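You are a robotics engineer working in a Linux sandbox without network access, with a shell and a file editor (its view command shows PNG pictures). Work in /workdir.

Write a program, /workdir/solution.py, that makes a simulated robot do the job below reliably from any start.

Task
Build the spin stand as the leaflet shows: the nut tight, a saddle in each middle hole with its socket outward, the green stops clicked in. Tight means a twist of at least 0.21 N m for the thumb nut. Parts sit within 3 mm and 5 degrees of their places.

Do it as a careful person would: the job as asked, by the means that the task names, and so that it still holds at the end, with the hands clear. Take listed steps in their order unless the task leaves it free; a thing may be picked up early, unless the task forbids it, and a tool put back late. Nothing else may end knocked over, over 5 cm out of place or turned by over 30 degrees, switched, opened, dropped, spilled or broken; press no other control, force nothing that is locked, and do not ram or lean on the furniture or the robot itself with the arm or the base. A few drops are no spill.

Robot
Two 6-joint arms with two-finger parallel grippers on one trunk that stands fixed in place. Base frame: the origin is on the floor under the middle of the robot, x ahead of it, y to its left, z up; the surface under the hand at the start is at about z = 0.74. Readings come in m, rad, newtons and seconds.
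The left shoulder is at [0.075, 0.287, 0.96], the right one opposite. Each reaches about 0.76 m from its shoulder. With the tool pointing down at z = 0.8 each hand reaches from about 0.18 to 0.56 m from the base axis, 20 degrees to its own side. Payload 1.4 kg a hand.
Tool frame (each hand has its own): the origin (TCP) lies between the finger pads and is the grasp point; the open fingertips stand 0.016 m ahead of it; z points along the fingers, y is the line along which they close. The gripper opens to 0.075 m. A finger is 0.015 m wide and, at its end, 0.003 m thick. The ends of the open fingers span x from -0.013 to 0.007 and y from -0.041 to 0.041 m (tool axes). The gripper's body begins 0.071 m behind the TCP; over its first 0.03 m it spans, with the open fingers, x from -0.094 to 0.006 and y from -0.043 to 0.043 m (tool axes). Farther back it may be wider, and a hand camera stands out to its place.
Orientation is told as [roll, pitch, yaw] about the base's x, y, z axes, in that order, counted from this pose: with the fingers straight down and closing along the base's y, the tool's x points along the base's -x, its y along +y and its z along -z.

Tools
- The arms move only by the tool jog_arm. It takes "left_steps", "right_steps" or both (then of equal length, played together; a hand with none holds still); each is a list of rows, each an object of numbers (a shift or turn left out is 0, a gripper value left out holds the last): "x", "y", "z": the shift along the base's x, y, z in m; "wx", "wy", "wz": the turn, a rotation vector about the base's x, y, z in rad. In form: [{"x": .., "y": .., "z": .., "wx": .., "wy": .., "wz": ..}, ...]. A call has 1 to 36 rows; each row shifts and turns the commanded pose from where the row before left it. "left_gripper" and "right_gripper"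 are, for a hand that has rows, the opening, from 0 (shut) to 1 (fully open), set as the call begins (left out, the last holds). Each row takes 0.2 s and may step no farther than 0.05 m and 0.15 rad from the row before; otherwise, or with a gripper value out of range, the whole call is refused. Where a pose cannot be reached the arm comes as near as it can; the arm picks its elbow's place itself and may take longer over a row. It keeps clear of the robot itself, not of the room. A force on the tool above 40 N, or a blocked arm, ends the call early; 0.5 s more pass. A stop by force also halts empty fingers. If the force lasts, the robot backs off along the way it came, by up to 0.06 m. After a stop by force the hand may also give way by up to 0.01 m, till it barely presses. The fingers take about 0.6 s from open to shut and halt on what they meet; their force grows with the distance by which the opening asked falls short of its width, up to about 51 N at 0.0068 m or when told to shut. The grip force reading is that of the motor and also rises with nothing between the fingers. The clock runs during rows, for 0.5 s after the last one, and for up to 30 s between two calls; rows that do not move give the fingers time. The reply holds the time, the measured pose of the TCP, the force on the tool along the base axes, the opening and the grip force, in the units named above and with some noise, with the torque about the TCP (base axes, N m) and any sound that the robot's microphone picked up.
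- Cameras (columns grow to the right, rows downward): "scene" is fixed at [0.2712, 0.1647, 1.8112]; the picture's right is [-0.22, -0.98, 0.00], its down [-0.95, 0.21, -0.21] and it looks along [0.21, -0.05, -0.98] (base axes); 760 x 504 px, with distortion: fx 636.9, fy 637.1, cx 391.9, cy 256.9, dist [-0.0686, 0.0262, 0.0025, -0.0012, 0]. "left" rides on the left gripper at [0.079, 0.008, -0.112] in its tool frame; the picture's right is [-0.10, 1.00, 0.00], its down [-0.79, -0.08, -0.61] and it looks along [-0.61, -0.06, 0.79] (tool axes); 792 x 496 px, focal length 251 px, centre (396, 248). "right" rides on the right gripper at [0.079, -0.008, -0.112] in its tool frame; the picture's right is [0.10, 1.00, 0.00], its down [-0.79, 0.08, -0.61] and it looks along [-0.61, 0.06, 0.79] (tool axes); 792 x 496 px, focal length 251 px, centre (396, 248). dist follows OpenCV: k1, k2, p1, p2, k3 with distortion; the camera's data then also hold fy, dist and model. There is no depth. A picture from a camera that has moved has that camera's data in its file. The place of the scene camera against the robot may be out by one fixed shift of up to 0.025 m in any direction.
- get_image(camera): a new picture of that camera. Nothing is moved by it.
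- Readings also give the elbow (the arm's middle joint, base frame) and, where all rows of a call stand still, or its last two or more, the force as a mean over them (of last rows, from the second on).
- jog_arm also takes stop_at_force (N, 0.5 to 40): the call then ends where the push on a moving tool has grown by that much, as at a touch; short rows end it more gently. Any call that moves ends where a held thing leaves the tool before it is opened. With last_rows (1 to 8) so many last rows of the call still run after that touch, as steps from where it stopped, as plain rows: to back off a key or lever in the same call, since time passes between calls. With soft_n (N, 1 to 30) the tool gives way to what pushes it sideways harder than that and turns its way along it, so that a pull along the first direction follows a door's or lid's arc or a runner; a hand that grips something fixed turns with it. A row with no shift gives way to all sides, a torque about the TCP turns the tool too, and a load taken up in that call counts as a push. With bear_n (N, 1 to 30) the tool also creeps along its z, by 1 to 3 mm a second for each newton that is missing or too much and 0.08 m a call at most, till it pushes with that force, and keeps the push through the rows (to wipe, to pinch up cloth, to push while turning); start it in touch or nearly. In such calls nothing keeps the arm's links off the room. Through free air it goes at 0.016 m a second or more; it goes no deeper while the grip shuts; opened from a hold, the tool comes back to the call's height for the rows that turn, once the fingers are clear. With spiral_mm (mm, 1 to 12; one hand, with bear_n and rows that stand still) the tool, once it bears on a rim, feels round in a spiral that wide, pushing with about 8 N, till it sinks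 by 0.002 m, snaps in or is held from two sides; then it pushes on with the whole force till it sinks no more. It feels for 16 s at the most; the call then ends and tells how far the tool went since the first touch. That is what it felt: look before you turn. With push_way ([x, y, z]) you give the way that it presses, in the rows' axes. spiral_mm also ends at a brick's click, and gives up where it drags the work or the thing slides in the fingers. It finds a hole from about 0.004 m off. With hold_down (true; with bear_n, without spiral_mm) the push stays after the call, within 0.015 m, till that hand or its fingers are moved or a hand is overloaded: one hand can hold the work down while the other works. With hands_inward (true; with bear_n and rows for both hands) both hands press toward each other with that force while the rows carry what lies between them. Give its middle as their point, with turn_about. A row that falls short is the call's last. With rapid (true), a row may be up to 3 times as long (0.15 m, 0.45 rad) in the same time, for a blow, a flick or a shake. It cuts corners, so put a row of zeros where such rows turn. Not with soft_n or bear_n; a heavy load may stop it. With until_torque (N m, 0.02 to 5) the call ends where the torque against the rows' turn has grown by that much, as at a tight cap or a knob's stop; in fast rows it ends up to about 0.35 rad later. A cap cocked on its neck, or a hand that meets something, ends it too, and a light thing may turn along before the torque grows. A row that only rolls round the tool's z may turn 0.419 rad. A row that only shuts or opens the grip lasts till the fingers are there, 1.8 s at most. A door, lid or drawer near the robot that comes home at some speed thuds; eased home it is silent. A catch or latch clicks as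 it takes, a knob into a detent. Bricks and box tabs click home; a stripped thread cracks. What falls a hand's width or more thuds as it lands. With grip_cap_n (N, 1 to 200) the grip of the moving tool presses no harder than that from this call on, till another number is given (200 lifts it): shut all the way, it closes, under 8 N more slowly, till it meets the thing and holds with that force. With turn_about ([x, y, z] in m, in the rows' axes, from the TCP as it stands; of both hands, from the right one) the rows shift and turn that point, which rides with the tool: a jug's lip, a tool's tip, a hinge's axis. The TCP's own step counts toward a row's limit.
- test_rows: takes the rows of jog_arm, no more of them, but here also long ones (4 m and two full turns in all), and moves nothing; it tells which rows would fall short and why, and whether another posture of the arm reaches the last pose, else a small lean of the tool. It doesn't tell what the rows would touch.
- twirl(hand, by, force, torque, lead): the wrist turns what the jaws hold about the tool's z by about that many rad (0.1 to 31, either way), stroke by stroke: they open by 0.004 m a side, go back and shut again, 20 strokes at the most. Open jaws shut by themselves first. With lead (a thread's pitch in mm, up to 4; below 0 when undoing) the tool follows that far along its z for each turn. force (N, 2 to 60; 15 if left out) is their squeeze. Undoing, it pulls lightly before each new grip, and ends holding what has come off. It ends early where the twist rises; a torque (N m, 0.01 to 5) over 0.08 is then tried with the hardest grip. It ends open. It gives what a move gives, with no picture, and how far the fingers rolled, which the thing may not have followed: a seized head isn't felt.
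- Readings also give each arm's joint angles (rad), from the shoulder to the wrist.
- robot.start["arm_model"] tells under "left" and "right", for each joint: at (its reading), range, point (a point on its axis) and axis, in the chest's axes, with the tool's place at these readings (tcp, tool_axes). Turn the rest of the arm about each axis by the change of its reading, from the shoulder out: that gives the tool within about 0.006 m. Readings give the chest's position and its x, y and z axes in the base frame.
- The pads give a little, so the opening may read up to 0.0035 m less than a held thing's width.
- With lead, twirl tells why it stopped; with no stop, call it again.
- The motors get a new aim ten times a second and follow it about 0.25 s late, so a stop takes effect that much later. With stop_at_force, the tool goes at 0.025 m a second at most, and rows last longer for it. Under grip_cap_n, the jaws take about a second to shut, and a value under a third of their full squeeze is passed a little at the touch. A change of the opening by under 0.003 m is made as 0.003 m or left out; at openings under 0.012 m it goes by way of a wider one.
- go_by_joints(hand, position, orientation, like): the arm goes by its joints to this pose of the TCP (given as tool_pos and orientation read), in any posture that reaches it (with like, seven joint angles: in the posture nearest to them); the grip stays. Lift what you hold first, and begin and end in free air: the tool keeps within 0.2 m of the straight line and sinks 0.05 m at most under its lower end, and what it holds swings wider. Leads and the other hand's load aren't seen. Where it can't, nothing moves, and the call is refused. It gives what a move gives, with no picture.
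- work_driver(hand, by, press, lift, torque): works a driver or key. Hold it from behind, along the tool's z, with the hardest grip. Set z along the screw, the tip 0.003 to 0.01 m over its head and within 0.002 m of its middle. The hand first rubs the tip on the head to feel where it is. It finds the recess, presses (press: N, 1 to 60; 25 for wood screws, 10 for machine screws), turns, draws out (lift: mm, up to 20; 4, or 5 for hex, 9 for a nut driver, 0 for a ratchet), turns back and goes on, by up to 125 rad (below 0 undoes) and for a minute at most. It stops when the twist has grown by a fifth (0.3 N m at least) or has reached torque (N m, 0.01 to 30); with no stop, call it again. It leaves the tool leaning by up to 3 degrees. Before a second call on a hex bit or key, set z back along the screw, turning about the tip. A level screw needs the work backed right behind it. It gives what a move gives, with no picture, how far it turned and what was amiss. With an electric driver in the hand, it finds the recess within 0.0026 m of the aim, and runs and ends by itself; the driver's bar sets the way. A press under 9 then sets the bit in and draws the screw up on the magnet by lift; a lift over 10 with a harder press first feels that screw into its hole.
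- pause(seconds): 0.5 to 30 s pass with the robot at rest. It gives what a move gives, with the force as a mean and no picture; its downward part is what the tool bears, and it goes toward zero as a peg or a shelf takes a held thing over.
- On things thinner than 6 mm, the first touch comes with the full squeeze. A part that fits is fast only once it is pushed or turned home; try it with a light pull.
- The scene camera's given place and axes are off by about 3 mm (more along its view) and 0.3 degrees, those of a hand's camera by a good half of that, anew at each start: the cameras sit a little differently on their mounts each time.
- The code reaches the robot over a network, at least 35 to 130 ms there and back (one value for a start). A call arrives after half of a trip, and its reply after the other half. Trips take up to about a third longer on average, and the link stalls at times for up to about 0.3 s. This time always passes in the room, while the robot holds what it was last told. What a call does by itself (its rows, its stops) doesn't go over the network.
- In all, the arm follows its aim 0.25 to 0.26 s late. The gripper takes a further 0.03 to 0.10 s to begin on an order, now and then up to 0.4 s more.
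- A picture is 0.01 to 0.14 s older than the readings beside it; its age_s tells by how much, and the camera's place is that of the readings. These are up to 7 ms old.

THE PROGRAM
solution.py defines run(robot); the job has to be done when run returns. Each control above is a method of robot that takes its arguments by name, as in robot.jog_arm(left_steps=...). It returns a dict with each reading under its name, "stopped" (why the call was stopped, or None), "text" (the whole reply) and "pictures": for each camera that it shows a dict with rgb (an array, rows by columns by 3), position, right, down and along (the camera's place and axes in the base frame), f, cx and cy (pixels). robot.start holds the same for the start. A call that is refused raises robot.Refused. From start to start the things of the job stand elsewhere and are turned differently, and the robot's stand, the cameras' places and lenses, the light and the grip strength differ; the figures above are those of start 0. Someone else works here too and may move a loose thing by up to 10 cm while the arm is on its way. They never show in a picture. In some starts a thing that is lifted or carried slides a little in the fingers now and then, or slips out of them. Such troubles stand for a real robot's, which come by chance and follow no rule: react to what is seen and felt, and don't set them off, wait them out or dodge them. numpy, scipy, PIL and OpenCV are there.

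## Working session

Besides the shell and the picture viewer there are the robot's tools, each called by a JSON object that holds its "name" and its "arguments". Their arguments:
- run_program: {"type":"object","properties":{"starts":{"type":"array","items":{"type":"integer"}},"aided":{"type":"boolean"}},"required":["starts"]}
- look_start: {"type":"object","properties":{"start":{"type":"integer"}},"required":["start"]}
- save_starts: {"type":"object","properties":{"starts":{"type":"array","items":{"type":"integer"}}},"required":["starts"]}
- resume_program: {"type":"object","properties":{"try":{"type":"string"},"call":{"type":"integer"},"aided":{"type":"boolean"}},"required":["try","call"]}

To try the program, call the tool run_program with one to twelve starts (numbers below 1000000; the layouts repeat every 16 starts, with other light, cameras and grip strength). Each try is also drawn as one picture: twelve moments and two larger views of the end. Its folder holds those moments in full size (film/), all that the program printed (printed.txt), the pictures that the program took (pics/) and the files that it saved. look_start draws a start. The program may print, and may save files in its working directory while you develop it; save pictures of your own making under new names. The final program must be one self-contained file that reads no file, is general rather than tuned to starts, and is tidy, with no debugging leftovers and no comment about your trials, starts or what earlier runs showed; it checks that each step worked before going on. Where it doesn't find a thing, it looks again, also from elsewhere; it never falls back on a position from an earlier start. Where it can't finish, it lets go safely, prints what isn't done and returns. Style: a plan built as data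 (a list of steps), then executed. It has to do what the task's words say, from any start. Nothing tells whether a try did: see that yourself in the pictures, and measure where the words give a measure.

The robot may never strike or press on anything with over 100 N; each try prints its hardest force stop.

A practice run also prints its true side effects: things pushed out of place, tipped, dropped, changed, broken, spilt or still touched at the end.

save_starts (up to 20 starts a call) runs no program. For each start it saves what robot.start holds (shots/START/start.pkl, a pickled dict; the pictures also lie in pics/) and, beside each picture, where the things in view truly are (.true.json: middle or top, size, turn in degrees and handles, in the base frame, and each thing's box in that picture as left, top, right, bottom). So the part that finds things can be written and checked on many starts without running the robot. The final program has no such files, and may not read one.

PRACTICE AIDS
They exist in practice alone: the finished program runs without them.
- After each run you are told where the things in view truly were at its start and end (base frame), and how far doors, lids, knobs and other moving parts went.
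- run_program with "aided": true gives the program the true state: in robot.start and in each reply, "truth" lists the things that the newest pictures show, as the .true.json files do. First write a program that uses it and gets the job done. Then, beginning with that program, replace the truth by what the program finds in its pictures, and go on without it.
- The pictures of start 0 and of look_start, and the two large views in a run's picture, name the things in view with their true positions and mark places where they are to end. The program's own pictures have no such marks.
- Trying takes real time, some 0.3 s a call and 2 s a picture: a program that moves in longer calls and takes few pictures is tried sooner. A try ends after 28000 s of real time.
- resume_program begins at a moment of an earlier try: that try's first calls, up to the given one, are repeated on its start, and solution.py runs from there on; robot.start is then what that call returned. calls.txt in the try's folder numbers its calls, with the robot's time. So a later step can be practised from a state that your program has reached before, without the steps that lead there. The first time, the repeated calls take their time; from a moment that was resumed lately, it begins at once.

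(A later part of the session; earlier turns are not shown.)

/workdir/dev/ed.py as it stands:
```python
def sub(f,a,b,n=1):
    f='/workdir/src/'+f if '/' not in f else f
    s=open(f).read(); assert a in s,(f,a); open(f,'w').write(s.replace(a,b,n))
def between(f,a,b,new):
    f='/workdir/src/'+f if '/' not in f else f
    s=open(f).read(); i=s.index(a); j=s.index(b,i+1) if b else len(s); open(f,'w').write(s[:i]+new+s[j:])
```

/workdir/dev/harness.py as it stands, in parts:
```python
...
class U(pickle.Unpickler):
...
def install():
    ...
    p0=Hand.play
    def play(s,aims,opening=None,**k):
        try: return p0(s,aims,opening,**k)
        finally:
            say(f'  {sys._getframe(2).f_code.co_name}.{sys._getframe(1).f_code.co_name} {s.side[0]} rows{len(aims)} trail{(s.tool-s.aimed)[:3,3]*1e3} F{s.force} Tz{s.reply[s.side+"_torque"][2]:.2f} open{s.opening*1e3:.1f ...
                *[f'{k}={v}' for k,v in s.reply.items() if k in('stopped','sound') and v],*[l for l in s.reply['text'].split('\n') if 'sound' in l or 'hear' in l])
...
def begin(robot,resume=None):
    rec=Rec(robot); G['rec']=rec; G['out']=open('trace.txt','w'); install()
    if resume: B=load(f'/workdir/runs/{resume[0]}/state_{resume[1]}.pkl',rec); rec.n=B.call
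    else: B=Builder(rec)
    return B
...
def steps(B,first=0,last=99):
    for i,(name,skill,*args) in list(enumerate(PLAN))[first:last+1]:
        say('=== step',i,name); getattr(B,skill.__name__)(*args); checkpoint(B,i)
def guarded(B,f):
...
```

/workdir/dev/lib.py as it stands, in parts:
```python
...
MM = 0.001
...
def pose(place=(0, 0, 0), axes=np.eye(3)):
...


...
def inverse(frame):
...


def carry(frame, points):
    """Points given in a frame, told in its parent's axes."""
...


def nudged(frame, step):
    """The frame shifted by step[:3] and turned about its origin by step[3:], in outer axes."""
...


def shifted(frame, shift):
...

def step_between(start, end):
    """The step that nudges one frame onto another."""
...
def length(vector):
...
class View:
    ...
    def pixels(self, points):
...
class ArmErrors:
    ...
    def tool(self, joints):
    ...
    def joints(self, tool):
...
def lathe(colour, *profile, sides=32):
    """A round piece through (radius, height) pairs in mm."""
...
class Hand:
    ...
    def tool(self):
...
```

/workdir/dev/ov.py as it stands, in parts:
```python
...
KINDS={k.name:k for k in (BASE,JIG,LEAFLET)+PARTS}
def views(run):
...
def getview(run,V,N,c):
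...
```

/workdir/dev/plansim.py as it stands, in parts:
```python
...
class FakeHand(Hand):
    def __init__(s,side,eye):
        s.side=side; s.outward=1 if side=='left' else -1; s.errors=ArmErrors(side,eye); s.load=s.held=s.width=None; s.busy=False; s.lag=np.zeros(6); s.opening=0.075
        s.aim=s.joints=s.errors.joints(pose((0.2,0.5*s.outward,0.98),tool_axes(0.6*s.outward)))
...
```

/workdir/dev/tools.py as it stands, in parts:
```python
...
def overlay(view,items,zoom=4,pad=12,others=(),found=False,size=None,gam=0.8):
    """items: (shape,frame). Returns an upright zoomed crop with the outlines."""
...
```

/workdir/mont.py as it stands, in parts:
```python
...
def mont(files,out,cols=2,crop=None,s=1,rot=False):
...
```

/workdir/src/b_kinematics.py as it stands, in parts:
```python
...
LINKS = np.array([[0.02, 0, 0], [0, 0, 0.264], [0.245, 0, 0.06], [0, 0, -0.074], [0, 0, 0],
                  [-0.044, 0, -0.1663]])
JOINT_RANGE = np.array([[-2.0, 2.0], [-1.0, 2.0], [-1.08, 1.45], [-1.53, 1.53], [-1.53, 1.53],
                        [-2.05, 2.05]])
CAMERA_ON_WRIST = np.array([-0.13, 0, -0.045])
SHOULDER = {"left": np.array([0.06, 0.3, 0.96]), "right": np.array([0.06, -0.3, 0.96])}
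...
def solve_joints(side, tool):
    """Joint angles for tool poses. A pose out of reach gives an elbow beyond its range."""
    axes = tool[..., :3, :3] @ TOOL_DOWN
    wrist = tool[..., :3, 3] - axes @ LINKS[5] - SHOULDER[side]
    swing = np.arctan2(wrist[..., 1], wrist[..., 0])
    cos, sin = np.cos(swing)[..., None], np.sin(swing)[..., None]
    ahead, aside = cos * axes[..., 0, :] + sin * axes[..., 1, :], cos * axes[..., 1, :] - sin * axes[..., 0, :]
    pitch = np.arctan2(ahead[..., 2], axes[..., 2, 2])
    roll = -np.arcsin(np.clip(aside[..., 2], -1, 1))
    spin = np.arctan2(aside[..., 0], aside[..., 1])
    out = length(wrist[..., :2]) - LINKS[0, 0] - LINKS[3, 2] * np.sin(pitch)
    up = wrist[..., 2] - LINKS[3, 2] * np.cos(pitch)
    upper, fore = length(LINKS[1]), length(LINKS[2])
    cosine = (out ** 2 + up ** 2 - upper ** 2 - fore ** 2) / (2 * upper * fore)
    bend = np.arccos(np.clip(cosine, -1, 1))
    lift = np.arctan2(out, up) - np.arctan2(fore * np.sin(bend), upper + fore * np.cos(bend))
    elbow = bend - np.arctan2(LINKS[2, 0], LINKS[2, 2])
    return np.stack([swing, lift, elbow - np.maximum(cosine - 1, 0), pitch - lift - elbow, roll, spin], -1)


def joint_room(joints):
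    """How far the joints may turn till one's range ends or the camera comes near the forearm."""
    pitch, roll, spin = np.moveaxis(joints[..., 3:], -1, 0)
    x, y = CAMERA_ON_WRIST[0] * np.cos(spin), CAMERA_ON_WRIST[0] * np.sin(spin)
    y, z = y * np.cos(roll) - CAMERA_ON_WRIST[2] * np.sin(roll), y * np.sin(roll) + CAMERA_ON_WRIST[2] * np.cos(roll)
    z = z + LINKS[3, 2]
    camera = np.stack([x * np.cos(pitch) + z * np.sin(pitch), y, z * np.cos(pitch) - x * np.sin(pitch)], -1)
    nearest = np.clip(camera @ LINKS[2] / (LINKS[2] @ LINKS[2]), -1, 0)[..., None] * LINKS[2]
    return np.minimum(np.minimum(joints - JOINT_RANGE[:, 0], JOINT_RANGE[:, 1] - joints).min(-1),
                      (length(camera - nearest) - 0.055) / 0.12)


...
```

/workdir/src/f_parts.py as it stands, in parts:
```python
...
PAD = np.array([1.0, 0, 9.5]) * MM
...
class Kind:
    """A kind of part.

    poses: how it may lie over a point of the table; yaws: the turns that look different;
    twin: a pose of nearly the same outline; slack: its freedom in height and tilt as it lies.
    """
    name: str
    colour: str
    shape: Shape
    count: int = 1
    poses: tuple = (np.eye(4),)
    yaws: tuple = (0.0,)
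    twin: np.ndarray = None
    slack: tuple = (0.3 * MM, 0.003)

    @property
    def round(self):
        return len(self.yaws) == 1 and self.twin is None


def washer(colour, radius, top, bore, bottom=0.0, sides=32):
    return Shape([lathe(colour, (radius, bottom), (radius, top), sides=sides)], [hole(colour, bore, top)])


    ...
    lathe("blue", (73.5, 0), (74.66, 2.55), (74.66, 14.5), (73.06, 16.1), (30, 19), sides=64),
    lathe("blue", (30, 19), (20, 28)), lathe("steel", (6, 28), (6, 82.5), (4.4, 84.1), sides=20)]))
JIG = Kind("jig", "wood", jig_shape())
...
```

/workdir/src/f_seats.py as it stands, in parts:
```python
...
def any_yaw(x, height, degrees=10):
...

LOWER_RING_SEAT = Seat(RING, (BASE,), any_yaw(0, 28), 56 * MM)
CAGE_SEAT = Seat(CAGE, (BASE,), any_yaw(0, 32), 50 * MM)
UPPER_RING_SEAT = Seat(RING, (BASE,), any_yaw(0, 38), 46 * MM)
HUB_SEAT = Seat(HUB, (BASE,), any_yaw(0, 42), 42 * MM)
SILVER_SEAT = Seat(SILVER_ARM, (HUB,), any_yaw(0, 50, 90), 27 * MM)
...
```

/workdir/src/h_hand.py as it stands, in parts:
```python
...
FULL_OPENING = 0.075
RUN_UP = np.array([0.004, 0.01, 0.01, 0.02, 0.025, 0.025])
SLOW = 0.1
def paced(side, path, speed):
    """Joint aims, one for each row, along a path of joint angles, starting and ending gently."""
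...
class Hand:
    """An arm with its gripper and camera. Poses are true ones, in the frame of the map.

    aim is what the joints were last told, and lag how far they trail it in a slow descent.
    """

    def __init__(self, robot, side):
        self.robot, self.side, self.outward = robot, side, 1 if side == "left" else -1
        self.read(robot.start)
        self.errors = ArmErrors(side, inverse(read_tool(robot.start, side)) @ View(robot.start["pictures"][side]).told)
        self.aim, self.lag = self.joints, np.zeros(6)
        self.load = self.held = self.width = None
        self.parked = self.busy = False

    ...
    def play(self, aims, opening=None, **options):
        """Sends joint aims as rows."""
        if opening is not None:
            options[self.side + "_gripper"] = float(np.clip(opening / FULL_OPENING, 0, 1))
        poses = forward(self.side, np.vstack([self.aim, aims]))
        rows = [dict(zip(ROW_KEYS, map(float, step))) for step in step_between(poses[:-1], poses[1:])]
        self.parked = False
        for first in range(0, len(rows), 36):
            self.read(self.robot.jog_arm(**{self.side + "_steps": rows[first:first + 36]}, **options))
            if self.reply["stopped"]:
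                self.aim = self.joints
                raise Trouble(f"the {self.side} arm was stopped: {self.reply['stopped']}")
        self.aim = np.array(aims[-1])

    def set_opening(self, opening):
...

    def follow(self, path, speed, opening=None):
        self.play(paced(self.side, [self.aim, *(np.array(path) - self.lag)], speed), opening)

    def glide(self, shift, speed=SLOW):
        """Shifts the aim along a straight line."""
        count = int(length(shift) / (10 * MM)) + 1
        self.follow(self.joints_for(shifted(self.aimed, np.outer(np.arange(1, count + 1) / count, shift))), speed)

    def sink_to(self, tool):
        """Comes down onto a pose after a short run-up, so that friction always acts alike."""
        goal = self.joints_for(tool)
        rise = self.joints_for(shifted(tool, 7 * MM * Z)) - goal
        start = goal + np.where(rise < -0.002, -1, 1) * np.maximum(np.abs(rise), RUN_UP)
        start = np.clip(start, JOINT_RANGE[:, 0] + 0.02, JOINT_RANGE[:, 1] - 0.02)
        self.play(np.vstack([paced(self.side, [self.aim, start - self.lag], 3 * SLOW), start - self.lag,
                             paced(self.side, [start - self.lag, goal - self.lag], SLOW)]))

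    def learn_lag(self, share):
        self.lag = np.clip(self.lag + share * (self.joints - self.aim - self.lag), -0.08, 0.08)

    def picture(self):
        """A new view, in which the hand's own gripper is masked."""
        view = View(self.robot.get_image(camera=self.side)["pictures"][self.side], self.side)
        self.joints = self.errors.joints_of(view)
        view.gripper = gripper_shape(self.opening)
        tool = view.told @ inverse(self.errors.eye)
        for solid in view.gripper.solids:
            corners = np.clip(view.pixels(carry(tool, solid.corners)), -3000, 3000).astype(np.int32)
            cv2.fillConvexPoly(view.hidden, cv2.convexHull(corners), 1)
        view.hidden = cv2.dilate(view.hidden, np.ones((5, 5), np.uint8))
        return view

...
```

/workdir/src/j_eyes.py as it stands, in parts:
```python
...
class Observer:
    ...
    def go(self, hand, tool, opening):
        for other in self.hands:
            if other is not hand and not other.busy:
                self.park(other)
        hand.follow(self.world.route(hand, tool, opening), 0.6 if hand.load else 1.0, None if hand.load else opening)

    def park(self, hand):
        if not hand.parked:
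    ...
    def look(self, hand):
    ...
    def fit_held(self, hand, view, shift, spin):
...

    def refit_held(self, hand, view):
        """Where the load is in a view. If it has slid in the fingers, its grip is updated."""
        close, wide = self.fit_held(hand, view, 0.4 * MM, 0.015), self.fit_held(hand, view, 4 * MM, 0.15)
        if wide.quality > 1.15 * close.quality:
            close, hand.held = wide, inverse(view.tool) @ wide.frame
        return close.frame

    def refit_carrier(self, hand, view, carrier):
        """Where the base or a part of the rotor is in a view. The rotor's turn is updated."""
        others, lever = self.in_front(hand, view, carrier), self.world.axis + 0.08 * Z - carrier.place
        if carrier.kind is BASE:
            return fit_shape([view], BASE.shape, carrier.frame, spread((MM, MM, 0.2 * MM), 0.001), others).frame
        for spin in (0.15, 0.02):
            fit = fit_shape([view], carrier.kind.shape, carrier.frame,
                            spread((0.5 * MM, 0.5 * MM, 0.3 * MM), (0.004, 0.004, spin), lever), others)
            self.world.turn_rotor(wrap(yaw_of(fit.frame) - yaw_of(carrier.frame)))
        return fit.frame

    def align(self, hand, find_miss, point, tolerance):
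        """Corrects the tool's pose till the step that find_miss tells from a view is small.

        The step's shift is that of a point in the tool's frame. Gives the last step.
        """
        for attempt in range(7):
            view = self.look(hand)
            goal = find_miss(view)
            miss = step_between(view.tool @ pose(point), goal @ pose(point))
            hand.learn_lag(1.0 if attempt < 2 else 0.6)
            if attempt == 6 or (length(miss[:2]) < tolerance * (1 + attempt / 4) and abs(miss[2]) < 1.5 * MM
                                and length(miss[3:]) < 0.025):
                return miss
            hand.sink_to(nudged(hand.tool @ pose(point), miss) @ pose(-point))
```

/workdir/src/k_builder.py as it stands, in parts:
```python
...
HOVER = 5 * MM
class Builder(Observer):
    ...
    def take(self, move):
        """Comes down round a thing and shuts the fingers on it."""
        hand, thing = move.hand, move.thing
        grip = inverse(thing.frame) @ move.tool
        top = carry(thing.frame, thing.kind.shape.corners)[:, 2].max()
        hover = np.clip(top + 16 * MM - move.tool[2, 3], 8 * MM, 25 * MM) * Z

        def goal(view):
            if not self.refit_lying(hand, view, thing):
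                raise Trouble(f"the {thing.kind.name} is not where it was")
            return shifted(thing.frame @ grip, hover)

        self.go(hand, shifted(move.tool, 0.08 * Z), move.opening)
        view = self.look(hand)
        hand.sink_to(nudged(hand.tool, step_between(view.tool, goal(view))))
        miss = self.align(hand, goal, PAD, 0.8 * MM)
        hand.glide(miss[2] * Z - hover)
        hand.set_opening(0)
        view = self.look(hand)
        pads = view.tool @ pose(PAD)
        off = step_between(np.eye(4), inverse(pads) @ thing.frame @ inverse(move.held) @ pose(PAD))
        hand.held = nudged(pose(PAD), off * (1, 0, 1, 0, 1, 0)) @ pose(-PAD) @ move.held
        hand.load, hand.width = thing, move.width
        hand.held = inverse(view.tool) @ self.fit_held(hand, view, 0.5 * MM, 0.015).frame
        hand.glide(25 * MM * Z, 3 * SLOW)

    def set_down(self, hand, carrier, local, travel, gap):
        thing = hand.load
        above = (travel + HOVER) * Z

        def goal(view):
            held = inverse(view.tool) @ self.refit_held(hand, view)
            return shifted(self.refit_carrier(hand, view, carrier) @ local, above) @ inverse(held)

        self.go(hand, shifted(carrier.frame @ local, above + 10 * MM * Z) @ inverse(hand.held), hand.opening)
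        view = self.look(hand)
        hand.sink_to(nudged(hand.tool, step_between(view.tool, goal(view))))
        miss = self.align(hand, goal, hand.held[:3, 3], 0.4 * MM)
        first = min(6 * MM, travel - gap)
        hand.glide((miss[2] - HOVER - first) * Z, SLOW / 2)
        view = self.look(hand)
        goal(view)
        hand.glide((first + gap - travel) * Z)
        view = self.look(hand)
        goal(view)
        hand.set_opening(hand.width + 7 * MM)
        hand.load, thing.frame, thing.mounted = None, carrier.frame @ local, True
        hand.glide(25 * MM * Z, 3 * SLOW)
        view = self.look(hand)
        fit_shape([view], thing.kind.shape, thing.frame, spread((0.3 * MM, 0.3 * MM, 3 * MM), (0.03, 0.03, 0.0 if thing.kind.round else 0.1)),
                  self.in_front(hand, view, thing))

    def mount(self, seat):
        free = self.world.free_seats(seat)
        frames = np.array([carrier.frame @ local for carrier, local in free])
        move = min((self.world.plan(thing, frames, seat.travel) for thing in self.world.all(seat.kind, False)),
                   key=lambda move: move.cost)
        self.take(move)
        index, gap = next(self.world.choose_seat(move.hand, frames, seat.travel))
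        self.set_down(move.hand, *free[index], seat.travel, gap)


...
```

```bash
cd /workdir/dev; cat > ../tmp/t5.py <<'E'
import sys; sys.path.insert(0,'/workdir/dev')
from ov import *
from meas import fit_params
run='009_start8'; V,N,F=views(run)
W=[]
for c in (26,28,37,54,56,66):
    v=getview(run,V,N,c)
    S=[(v.gripper,v.tool)]+([(KINDS[N[c]['load']].shape,v.tool@N[c]['held'])] if N[c]['load'] else [])
    for s,f in S:
        for so in s.solids: cv2.fillConvexPoly(v.hidden,cv2.convexHull(np.clip(v.pixels(carry(f,so.corners)),-3000,3000).astype(np.int32)),1)
    v.hidden=cv2.dilate(v.hidden,np.ones((5,5),np.uint8)); W.append(v)
base=N[37]['things'][0][1]
ims=[overlay(v,[(BASE.shape,base)],size=520,pad=4) for v in (W[0],W[2])]
mont(ims,'/workdir/tmp/o.png',2)
E
python3 ../tmp/t5.py
```

```text
(no output)
```

View /workdir/tmp/o.png

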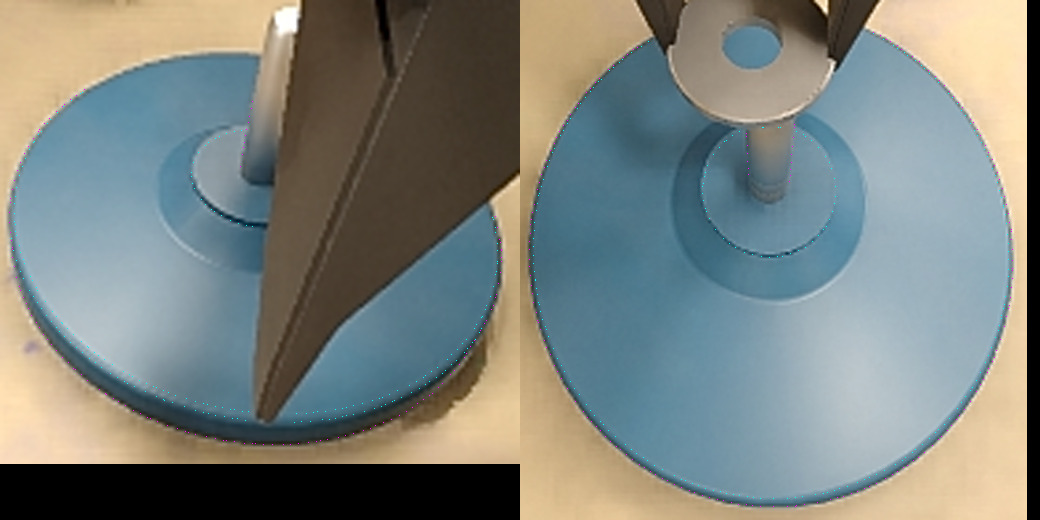

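```bash
cd /workdir; python3 - <<'E'
import sys; sys.path.insert(0,'dev')
from ed import *
sub('f_parts.py','''    lathe("blue", (30, 19), (20, 28)), lathe("steel", (6, 28),''','''    lathe("blue", (30, 19), (20, 28)), lathe("blue", (20, 28), (20, 30)), lathe("steel", (6, 30),''')
sub('f_seats.py','any_yaw(0, 28), 56','any_yaw(0, 30), 54');sub('f_seats.py','any_yaw(0, 32), 50','any_yaw(0, 34), 48')
sub('f_seats.py','any_yaw(0, 38), 46','any_yaw(0, 40), 44');sub('f_seats.py','any_yaw(0, 42), 42','any_yaw(0, 44), 40')
sub('b_kinematics.py','''    return np.minimum(np.minimum(joints - JOINT_RANGE[:, 0], JOINT_RANGE[:, 1] - joints).min(-1),
                      (length(camera - nearest) - 0.055) / 0.12)
''','''    return np.min([np.minimum(joints - JOINT_RANGE[:, 0], JOINT_RANGE[:, 1] - joints).min(-1),
                   0.4 * (joints[..., 2] - JOINT_RANGE[2, 0]), (length(camera - nearest) - 0.055) / 0.12], 0)


def within_range(joints):
    """Joint angles kept off their ends; an arm that is stretched too far is drawn in."""
    lack = np.maximum(JOINT_RANGE[2, 0] + 0.06 - np.maximum(joints[..., 2:3], -STRAIGHT), 0)
    return np.clip(joints - lack * (0, 0.49, 0, 0.51, 0, 0), JOINT_RANGE[:, 0] + (0.02, 0.02, 0.06, 0.02, 0.02, 0.02),
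                   JOINT_RANGE[:, 1] - 0.02)
''')
sub('b_kinematics.py','''CAMERA_ON_WRIST =''','''STRAIGHT = np.arctan2(LINKS[2, 0], LINKS[2, 2])
CAMERA_ON_WRIST =''')
sub('b_kinematics.py','elbow = bend - np.arctan2(LINKS[2, 0], LINKS[2, 2])','elbow = bend - STRAIGHT')
sub('h_hand.py','RUN_UP = np.array([0.004, 0.01, 0.01, 0.02, 0.025, 0.025])','RUN_UP = np.array([0.006, 0.01, 0.01, 0.025, 0.025, 0.025])')
sub('h_hand.py','''    aim is what the joints were last told, and lag how far they trail it in a slow descent.''','''    aim is where the joints should come to rest, on average, if nothing is in the tool's way.''')
sub('h_hand.py','self.aim, self.lag = self.joints, np.zeros(6)','self.aim = self.joints')
between('h_hand.py','    @property\n    def aimed','    def play(','''    @property
    def aimed(self):
        return self.errors.tool(self.aim)

    def joints_for(self, tool):
        return within_range(self.errors.joints(tool))

''')
between('h_hand.py','    def follow(','    def picture(','''    def follow(self, path, speed, opening=None):
        self.play(paced(self.side, [self.aim, *path], speed), opening)

    def glide_to(self, tool, speed=SLOW):
        """Moves the aim along a straight line."""
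        step = step_between(self.aimed, tool)
        count = int(length(step[:3]) / (10 * MM)) + 1
        self.follow(self.joints_for(nudged(self.aimed, np.outer(np.arange(1, count + 1) / count, step))), speed)

    def rise(self, height):
        self.glide_to(shifted(self.aimed, height * Z), 3 * SLOW)

    def sink_to(self, tool):
        """Comes down onto a pose after a short run-up, so that friction always acts alike."""
        goal = self.joints_for(tool)
        rise = self.joints_for(shifted(tool, 10 * MM * Z)) - goal
        start = within_range(goal + np.where(rise < -0.002, -1, 1) * np.maximum(np.abs(rise), RUN_UP))
        self.play(np.vstack([paced(self.side, [self.aim, start], 3 * SLOW), start, paced(self.side, [start, goal], SLOW)]))

    def learn_aim(self, share):
        """Takes in where the joints have come to rest in free air."""
        self.aim = self.aim + share * (self.joints - self.aim)

''')
sub('j_eyes.py','''None if hand.load else opening)
''','''None if hand.load else opening)
        hand.learn_aim(1.0)
''')
between('j_eyes.py','    def refit_held','    def refit_carrier','''    def refit_held(self, hand, view):
        """Where the load is in a view. If it has slid in the fingers, its grip is updated."""
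        wide = self.fit_held(hand, view, 4 * MM, 0.15)
        close = self.fit_held(hand, view, 0.6 * MM, 0.015)
        if wide.quality > 1.25 * close.quality:
            close, hand.held = wide, inverse(view.tool) @ wide.frame
        return close.frame

''')
between('j_eyes.py','    def align(',None,'''    def align(self, hand, find_goal, point, samples):
        """Brings the aim onto the tool pose that find_goal tells from a view, and gives that pose.

        The arm jitters, so it comes down some times. point is what has to be exact, in the tool's frame.
        """
        for count in range(1, samples + 5):
            view = self.look(hand)
            goal = hand.tool @ inverse(view.tool) @ find_goal(view)
            miss = step_between(hand.aimed @ pose(point), goal @ pose(point))
            if count > samples and length(miss[:2]) < 1.2 * MM / samples and length(miss[3:]) < 0.02:
                break
            hand.sink_to(shifted(goal, (count == 1) * 3 * MM * Z))
            hand.learn_aim(max(1 / count, 0.3))
        return goal


''')
between('k_builder.py','        self.go(hand, shifted(move.tool, 0.08','    def set_down','''        self.go(hand, shifted(move.tool, 0.08 * Z), move.opening)
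        hand.glide_to(shifted(self.align(hand, goal, PAD, 2), -hover))
        hand.set_opening(0)
        view = self.look(hand)
        pads = view.tool @ pose(PAD)
        off = step_between(np.eye(4), inverse(pads) @ thing.frame @ inverse(move.held) @ pose(PAD))
        hand.held = nudged(pose(PAD), off * (1, 0, 1, 0, 1, 0)) @ pose(-PAD) @ move.held
        hand.load, hand.width = thing, move.width
        hand.rise(25 * MM)

''')
between('k_builder.py','        view = self.look(hand)\n        hand.sink_to','        hand.set_opening(hand.width','''        over = self.align(hand, goal, hand.held[:3, 3], 3)
        for depth in (min(6 * MM, travel - gap), travel - gap):
            hand.glide_to(shifted(over, -(HOVER + depth) * Z), SLOW / 2 if depth < 7 * MM else SLOW)
            view = self.look(hand)
            self.miss(view.tool @ pose(hand.held[:3, 3]), goal(view) @ pose(hand.held[:3, 3]), above)
''')
sub('k_builder.py','''        hand.glide(25 * MM * Z, 3 * SLOW)
''','''        hand.rise(25 * MM)
''')
sub('k_builder.py','''    def mount(self''','''    def miss(self, a, b, above):
        return step_between(shifted(b, -above), a)

    def mount(self''')
E
sed -i 's/s.lag=np.zeros(6); //' dev/plansim.py
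cat > solution.py <<'E'
import sys; sys.path.insert(0,'/workdir/dev')
from harness import *
def run(robot):
    B=begin(robot); guarded(B,lambda:steps(B,0,7))
E
python3 build.py; python3 -c "import solution"
```

```text
(no output)
```

{"name": "run_program", "arguments": {"starts": [8,11]}}

```text
start 8: the program ran to its end; ended at 403 s after 247 calls; force stops 0; side effects: none; picture: runs/012_start8/film.png
truly, at the start (base frame, m): bearing ring middle [0.483, -0.115, 0.76], turned -90.0 degrees; ball cage middle [0.553, -0.115, 0.761], turned -90.0 degrees; bearing ring middle [0.483, -0.185, 0.76], turned -90.0 degrees; red hub middle [0.551, 0.369, 0.778], turned -14.0 degrees; silver arm middle [0.628, 0.178, 0.757], turned -90.0 degrees; black arm middle [0.628, -0.158, 0.757], turned -90.0 degrees; clamp disc middle [0.553, -0.185, 0.76], turned -90.0 degrees; yellow saddle middle [0.333, 0.105, 0.749], turned -65.0 degrees; yellow saddle middle [0.367, 0.317, 0.749], turned 49.0 degrees; yellow saddle middle [0.568, 0.155, 0.749], turned -151.0 degrees; yellow saddle middle [0.474, 0.203, 0.749], turned 1.0 degrees; thumb nut middle [0.313, -0.168, 0.746], turned 19.0 degrees; green stop peg middle [0.691, -0.16, 0.748], turned -173.0 degrees; green stop peg middle [0.332, -0.277, 0.748], turned -96.0 degrees; green stop peg middle [0.704, -0.243, 0.748], turned -90.0 degrees; green stop peg middle [0.358, -0.386, 0.748], turned -50.0 degrees
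truly, at the end (base frame, m): red hub middle [0.458, 0.01, 0.822], turned -59.0 degrees; silver arm middle [0.458, 0.009, 0.839], turned 31.0 degrees; black arm middle [0.458, 0.01, 0.839], turned -59.0 degrees; clamp disc middle [0.455, 0.012, 0.859], turned -79.0 degrees; yellow saddle middle [0.333, 0.105, 0.749], turned -65.0 degrees; yellow saddle middle [0.367, 0.317, 0.749], turned 49.0 degrees; yellow saddle middle [0.568, 0.155, 0.749], turned -151.0 degrees; yellow saddle middle [0.474, 0.203, 0.749], turned 1.0 degrees; thumb nut middle [0.313, -0.168, 0.746], turned 19.0 degrees; green stop peg middle [0.691, -0.16, 0.748], turned -173.0 degrees; green stop peg middle [0.332, -0.277, 0.748], turned -96.0 degrees; green stop peg middle [0.704, -0.243, 0.748], turned -90.0 degrees; green stop peg middle [0.358, -0.386, 0.748], turned -50.0 degrees; round foot middle [0.458, 0.01, 0.782], turned -90.0 degrees; spin stand leaflet middle [0.824, 0.081, 0.873], turned -89.0 degrees

start 11: the program ran to its end; ended at 383 s after 244 calls; force stops 0; side effects: none; picture: runs/012_start11/film.png
truly, at the start (base frame, m): bearing ring middle [0.483, -0.165, 0.76], turned -90.0 degrees; ball cage middle [0.553, -0.165, 0.761], turned -90.0 degrees; bearing ring middle [0.483, -0.235, 0.76], turned -90.0 degrees; red hub middle [0.432, 0.327, 0.778], turned 113.0 degrees; silver arm middle [0.622, 0.156, 0.757], turned 95.0 degrees; black arm middle [0.628, -0.208, 0.757], turned -90.0 degrees; clamp disc middle [0.553, -0.235, 0.76], turned -90.0 degrees; yellow saddle middle [0.33, 0.071, 0.749], turned -88.0 degrees; yellow saddle middle [0.438, 0.232, 0.749], turned -50.0 degrees; yellow saddle middle [0.484, 0.108, 0.749],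 turned 61.0 degrees; yellow saddle middle [0.518, 0.242, 0.749], turned 13.0 degrees; thumb nut middle [0.423, 0.097, 0.746], turned -69.0 degrees; green stop peg middle [0.395, -0.221, 0.748], turned -10.0 degrees; green stop peg middle [0.399, -0.149, 0.748], turned -77.0 degrees; green stop peg middle [0.569, -0.095, 0.748], turned 105.0 degrees; green stop peg middle [0.485, -0.409, 0.748], turned 57.0 degrees
truly, at the end (base frame, m): red hub middle [0.458, -0.04, 0.822], turned -22.0 degrees; silver arm middle [0.458, -0.041, 0.839], turned 68.0 degrees; black arm middle [0.458, -0.04, 0.839], turned 159.0 degrees; clamp disc middle [0.458, -0.04, 0.846], turned -66.0 degrees; yellow saddle middle [0.33, 0.071, 0.749], turned -88.0 degrees; yellow saddle middle [0.438, 0.232, 0.749], turned -50.0 degrees; yellow saddle middle [0.484, 0.108, 0.749], turned 61.0 degrees; yellow saddle middle [0.518, 0.242, 0.749], turned 13.0 degrees; thumb nut middle [0.423, 0.097, 0.746], turned -69.0 degrees; green stop peg middle [0.395, -0.221, 0.748], turned -10.0 degrees; green stop peg middle [0.399, -0.149, 0.748], turned -77.0 degrees; green stop peg middle [0.569, -0.095, 0.748], turned 105.0 degrees; green stop peg middle [0.485, -0.409, 0.748], turned 57.0 degrees; round foot middle [0.458, -0.04, 0.782], turned -90.0 degrees; spin stand leaflet middle [0.796, -0.065, 0.873], turned -90.0 degrees
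```

```bash
cd /workdir; ls; wc -l src/*.py dev/*.py; cat src/a_geometry.py src/b_kinematics.py
```

```text
build.py
dev
mont.py
pics
runs
shots
solution.py
src
start0
tmp
   100 src/a_geometry.py
    89 src/b_kinematics.py
   144 src/c_views.py
   181 src/d_mapping.py
   125 src/e_shapes.py
   168 src/f_parts.py
    27 src/f_seats.py
   149 src/g_fitting.py
   114 src/g_search.py
   118 src/h_hand.py
   318 src/i_planning.py
   125 src/j_eyes.py
    74 src/k_builder.py
    95 dev/ba0.py
    32 dev/det.py
     6 dev/ed.py
    35 dev/exp0.py
    34 dev/fing.py
    43 dev/fing2.py
    91 dev/harness.py
    21 dev/jt.py
    34 dev/kin0.py
  1732 dev/lib.py
    55 dev/meas.py
    27 dev/ov.py
    47 dev/plansim.py
    32 dev/rec.py
    28 dev/tones.py
    28 dev/tools.py
    74 dev/v0.py
  4146 total
"""Builds the spin stand of the leaflet with two soft arms and their hand cameras.

The arms' readings are some degrees off, so every hand picture is placed on a map of the
table's speckles. Parts are found by fitting models of their edges, also while they are held.
"""
import copy
import itertools
from dataclasses import dataclass

import cv2
import numpy as np
from scipy.spatial import ConvexHull, cKDTree
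from scipy.spatial.transform import Rotation

MM = 0.001
DEG = np.pi / 180
TABLE = 0.74
X, Y, Z = np.eye(3)


class Trouble(Exception):
    """A step did not work."""


# ---------------------------------------------------------------- poses (4 x 4 matrices)

def turn(vector):
    """Rotation matrices of rotation vectors."""
    return Rotation.from_rotvec(vector).as_matrix()


def turn_vector(matrix):
    return Rotation.from_matrix(matrix).as_rotvec()


def pose(place=(0, 0, 0), axes=np.eye(3)):
    place, axes = np.asarray(place, float), np.asarray(axes, float)
    result = np.zeros(np.broadcast_shapes(place.shape[:-1], axes.shape[:-2]) + (4, 4))
    result[..., :3, :3], result[..., :3, 3], result[..., 3, 3] = axes, place, 1
    return result


def flat_pose(place, yaw):
    return pose(place, turn(np.multiply.outer(yaw, Z)))


def inverse(frame):
    axes = np.swapaxes(frame[..., :3, :3], -1, -2)
    return pose(-(axes @ frame[..., :3, 3:])[..., 0], axes)


def carry(frame, points):
    """Points given in a frame, told in its parent's axes."""
    return np.asarray(points) @ np.swapaxes(frame[..., :3, :3], -1, -2) + (
        frame[:3, 3] if frame.ndim == 2 else frame[..., None, :3, 3])


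def nudged(frame, step):
    """The frame shifted by step[:3] and turned about its origin by step[3:], in outer axes."""
    step = np.asarray(step, float)
    return pose(frame[..., :3, 3] + step[..., :3], turn(step[..., 3:]) @ frame[..., :3, :3])


def shifted(frame, shift):
    return pose(frame[..., :3, 3] + shift, frame[..., :3, :3])


def step_between(start, end):
    """The step that nudges one frame onto another."""
    spin = turn_vector(end[..., :3, :3] @ np.swapaxes(start[..., :3, :3], -1, -2))
    return np.concatenate([end[..., :3, 3] - start[..., :3, 3], spin], -1)


def cross_matrix(vector):
    return np.cross(np.eye(3), np.asarray(vector)[..., None, :])


def length(vector):
    return np.linalg.norm(vector, axis=-1)


def unit(vector):
    return vector / np.maximum(length(vector), 1e-12)[..., None]


def wrap(angle, period=2 * np.pi):
    return (angle + period / 2) % period - period / 2


def yaw_of(frame):
    return np.arctan2(frame[..., 1, 0], frame[..., 0, 0])


def spread(shift, spin, lever=(0, 0, 0), axes=np.eye(3)):
    """Covariance of a step from standard deviations along axes; it turns about the lever's end."""
    root = np.kron(np.eye(2), axes) * np.r_[np.broadcast_to(shift, 3), np.broadcast_to(spin, 3)]
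    root[:3] += cross_matrix(lever) @ root[3:]
    return root @ root.T


# ---------------------------------------------------------------- the arms' links
# Joint angles are counted from the pose with the upper arm upright, the forearm ahead and the
# tool straight down, about the axes below, alike for both arms.

JOINT_AXES = np.array([Z, Y, Y, Y, X, Z])
LINKS = np.array([[0.02, 0, 0], [0, 0, 0.264], [0.245, 0, 0.06], [0, 0, -0.074], [0, 0, 0],
                  [-0.044, 0, -0.1663]])
JOINT_RANGE = np.array([[-2.0, 2.0], [-1.0, 2.0], [-1.08, 1.45], [-1.53, 1.53], [-1.53, 1.53],
                        [-2.05, 2.05]])
STRAIGHT = np.arctan2(LINKS[2, 0], LINKS[2, 2])
CAMERA_ON_WRIST = np.array([-0.13, 0, -0.045])
SHOULDER = {"left": np.array([0.06, 0.3, 0.96]), "right": np.array([0.06, -0.3, 0.96])}
TOOL_DOWN = np.diag([-1.0, 1, -1])


def link_frames(side, joints):
    """The places and the axes of the six joints, and the tool's pose."""
    joints = np.asarray(joints)
    place = np.broadcast_to(SHOULDER[side], joints.shape[:-1] + (3,))
    axes, places, directions = np.eye(3), [], []
    for index, (axis, link) in enumerate(zip(JOINT_AXES, LINKS)):
        axes = axes @ turn(np.multiply.outer(joints[..., index], axis))
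        places.append(place)
        directions.append(axes @ axis)
        place = place + axes @ link
    return np.stack(places, -2), np.stack(directions, -2), pose(place, axes @ TOOL_DOWN)


def forward(side, joints):
    return link_frames(side, joints)[2]


def jacobian(side, joints, point=None):
    """How the joints shift a point that rides on the tool, and turn the tool."""
    places, directions, tool = link_frames(side, joints)
    point = tool[:3, 3] if point is None else point
    return np.vstack([np.cross(directions, point - places).T, directions.T])


def solve_joints(side, tool):
    """Joint angles for tool poses. A pose out of reach gives an elbow beyond its range."""
    axes = tool[..., :3, :3] @ TOOL_DOWN
    wrist = tool[..., :3, 3] - axes @ LINKS[5] - SHOULDER[side]
    swing = np.arctan2(wrist[..., 1], wrist[..., 0])
    cos, sin = np.cos(swing)[..., None], np.sin(swing)[..., None]
    ahead, aside = cos * axes[..., 0, :] + sin * axes[..., 1, :], cos * axes[..., 1, :] - sin * axes[..., 0, :]
    pitch = np.arctan2(ahead[..., 2], axes[..., 2, 2])
    roll = -np.arcsin(np.clip(aside[..., 2], -1, 1))
    spin = np.arctan2(aside[..., 0], aside[..., 1])
    out = length(wrist[..., :2]) - LINKS[0, 0] - LINKS[3, 2] * np.sin(pitch)
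    up = wrist[..., 2] - LINKS[3, 2] * np.cos(pitch)
    upper, fore = length(LINKS[1]), length(LINKS[2])
    cosine = (out ** 2 + up ** 2 - upper ** 2 - fore ** 2) / (2 * upper * fore)
    bend = np.arccos(np.clip(cosine, -1, 1))
    lift = np.arctan2(out, up) - np.arctan2(fore * np.sin(bend), upper + fore * np.cos(bend))
    elbow = bend - STRAIGHT
    return np.stack([swing, lift, elbow - np.maximum(cosine - 1, 0), pitch - lift - elbow, roll, spin], -1)


def joint_room(joints):
    """How far the joints may turn till one's range ends or the camera comes near the forearm."""
    pitch, roll, spin = np.moveaxis(joints[..., 3:], -1, 0)
    x, y = CAMERA_ON_WRIST[0] * np.cos(spin), CAMERA_ON_WRIST[0] * np.sin(spin)
    y, z = y * np.cos(roll) - CAMERA_ON_WRIST[2] * np.sin(roll), y * np.sin(roll) + CAMERA_ON_WRIST[2] * np.cos(roll)
    z = z + LINKS[3, 2]
    camera = np.stack([x * np.cos(pitch) + z * np.sin(pitch), y, z * np.cos(pitch) - x * np.sin(pitch)], -1)
    nearest = np.clip(camera @ LINKS[2] / (LINKS[2] @ LINKS[2]), -1, 0)[..., None] * LINKS[2]
    return np.min([np.minimum(joints - JOINT_RANGE[:, 0], JOINT_RANGE[:, 1] - joints).min(-1),
                   0.4 * (joints[..., 2] - JOINT_RANGE[2, 0]), (length(camera - nearest) - 0.055) / 0.12], 0)


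def within_range(joints):
    """Joint angles kept off their ends; an arm that is stretched too far is drawn in."""
    lack = np.maximum(JOINT_RANGE[2, 0] + 0.06 - np.maximum(joints[..., 2:3], -STRAIGHT), 0)
    return np.clip(joints - lack * (0, 0.49, 0, 0.51, 0, 0), JOINT_RANGE[:, 0] + (0.02, 0.02, 0.06, 0.02, 0.02, 0.02),
                   JOINT_RANGE[:, 1] - 0.02)


def tool_axes(yaw, lean=0.0, roll=0.0):
    """The tool heading along yaw, its fingers leaning that way by lean and sideways by roll."""
    return (turn(np.multiply.outer(yaw, Z)) @ turn(np.multiply.outer(roll, X))
            @ turn(np.multiply.outer(-lean, Y)) @ TOOL_DOWN)


def read_tool(reply, side):
    axes = Rotation.from_euler("xyz", reply[side + "_orientation"]).as_matrix() @ TOOL_DOWN
    return pose(reply[side + "_tool_pos"], axes)
```

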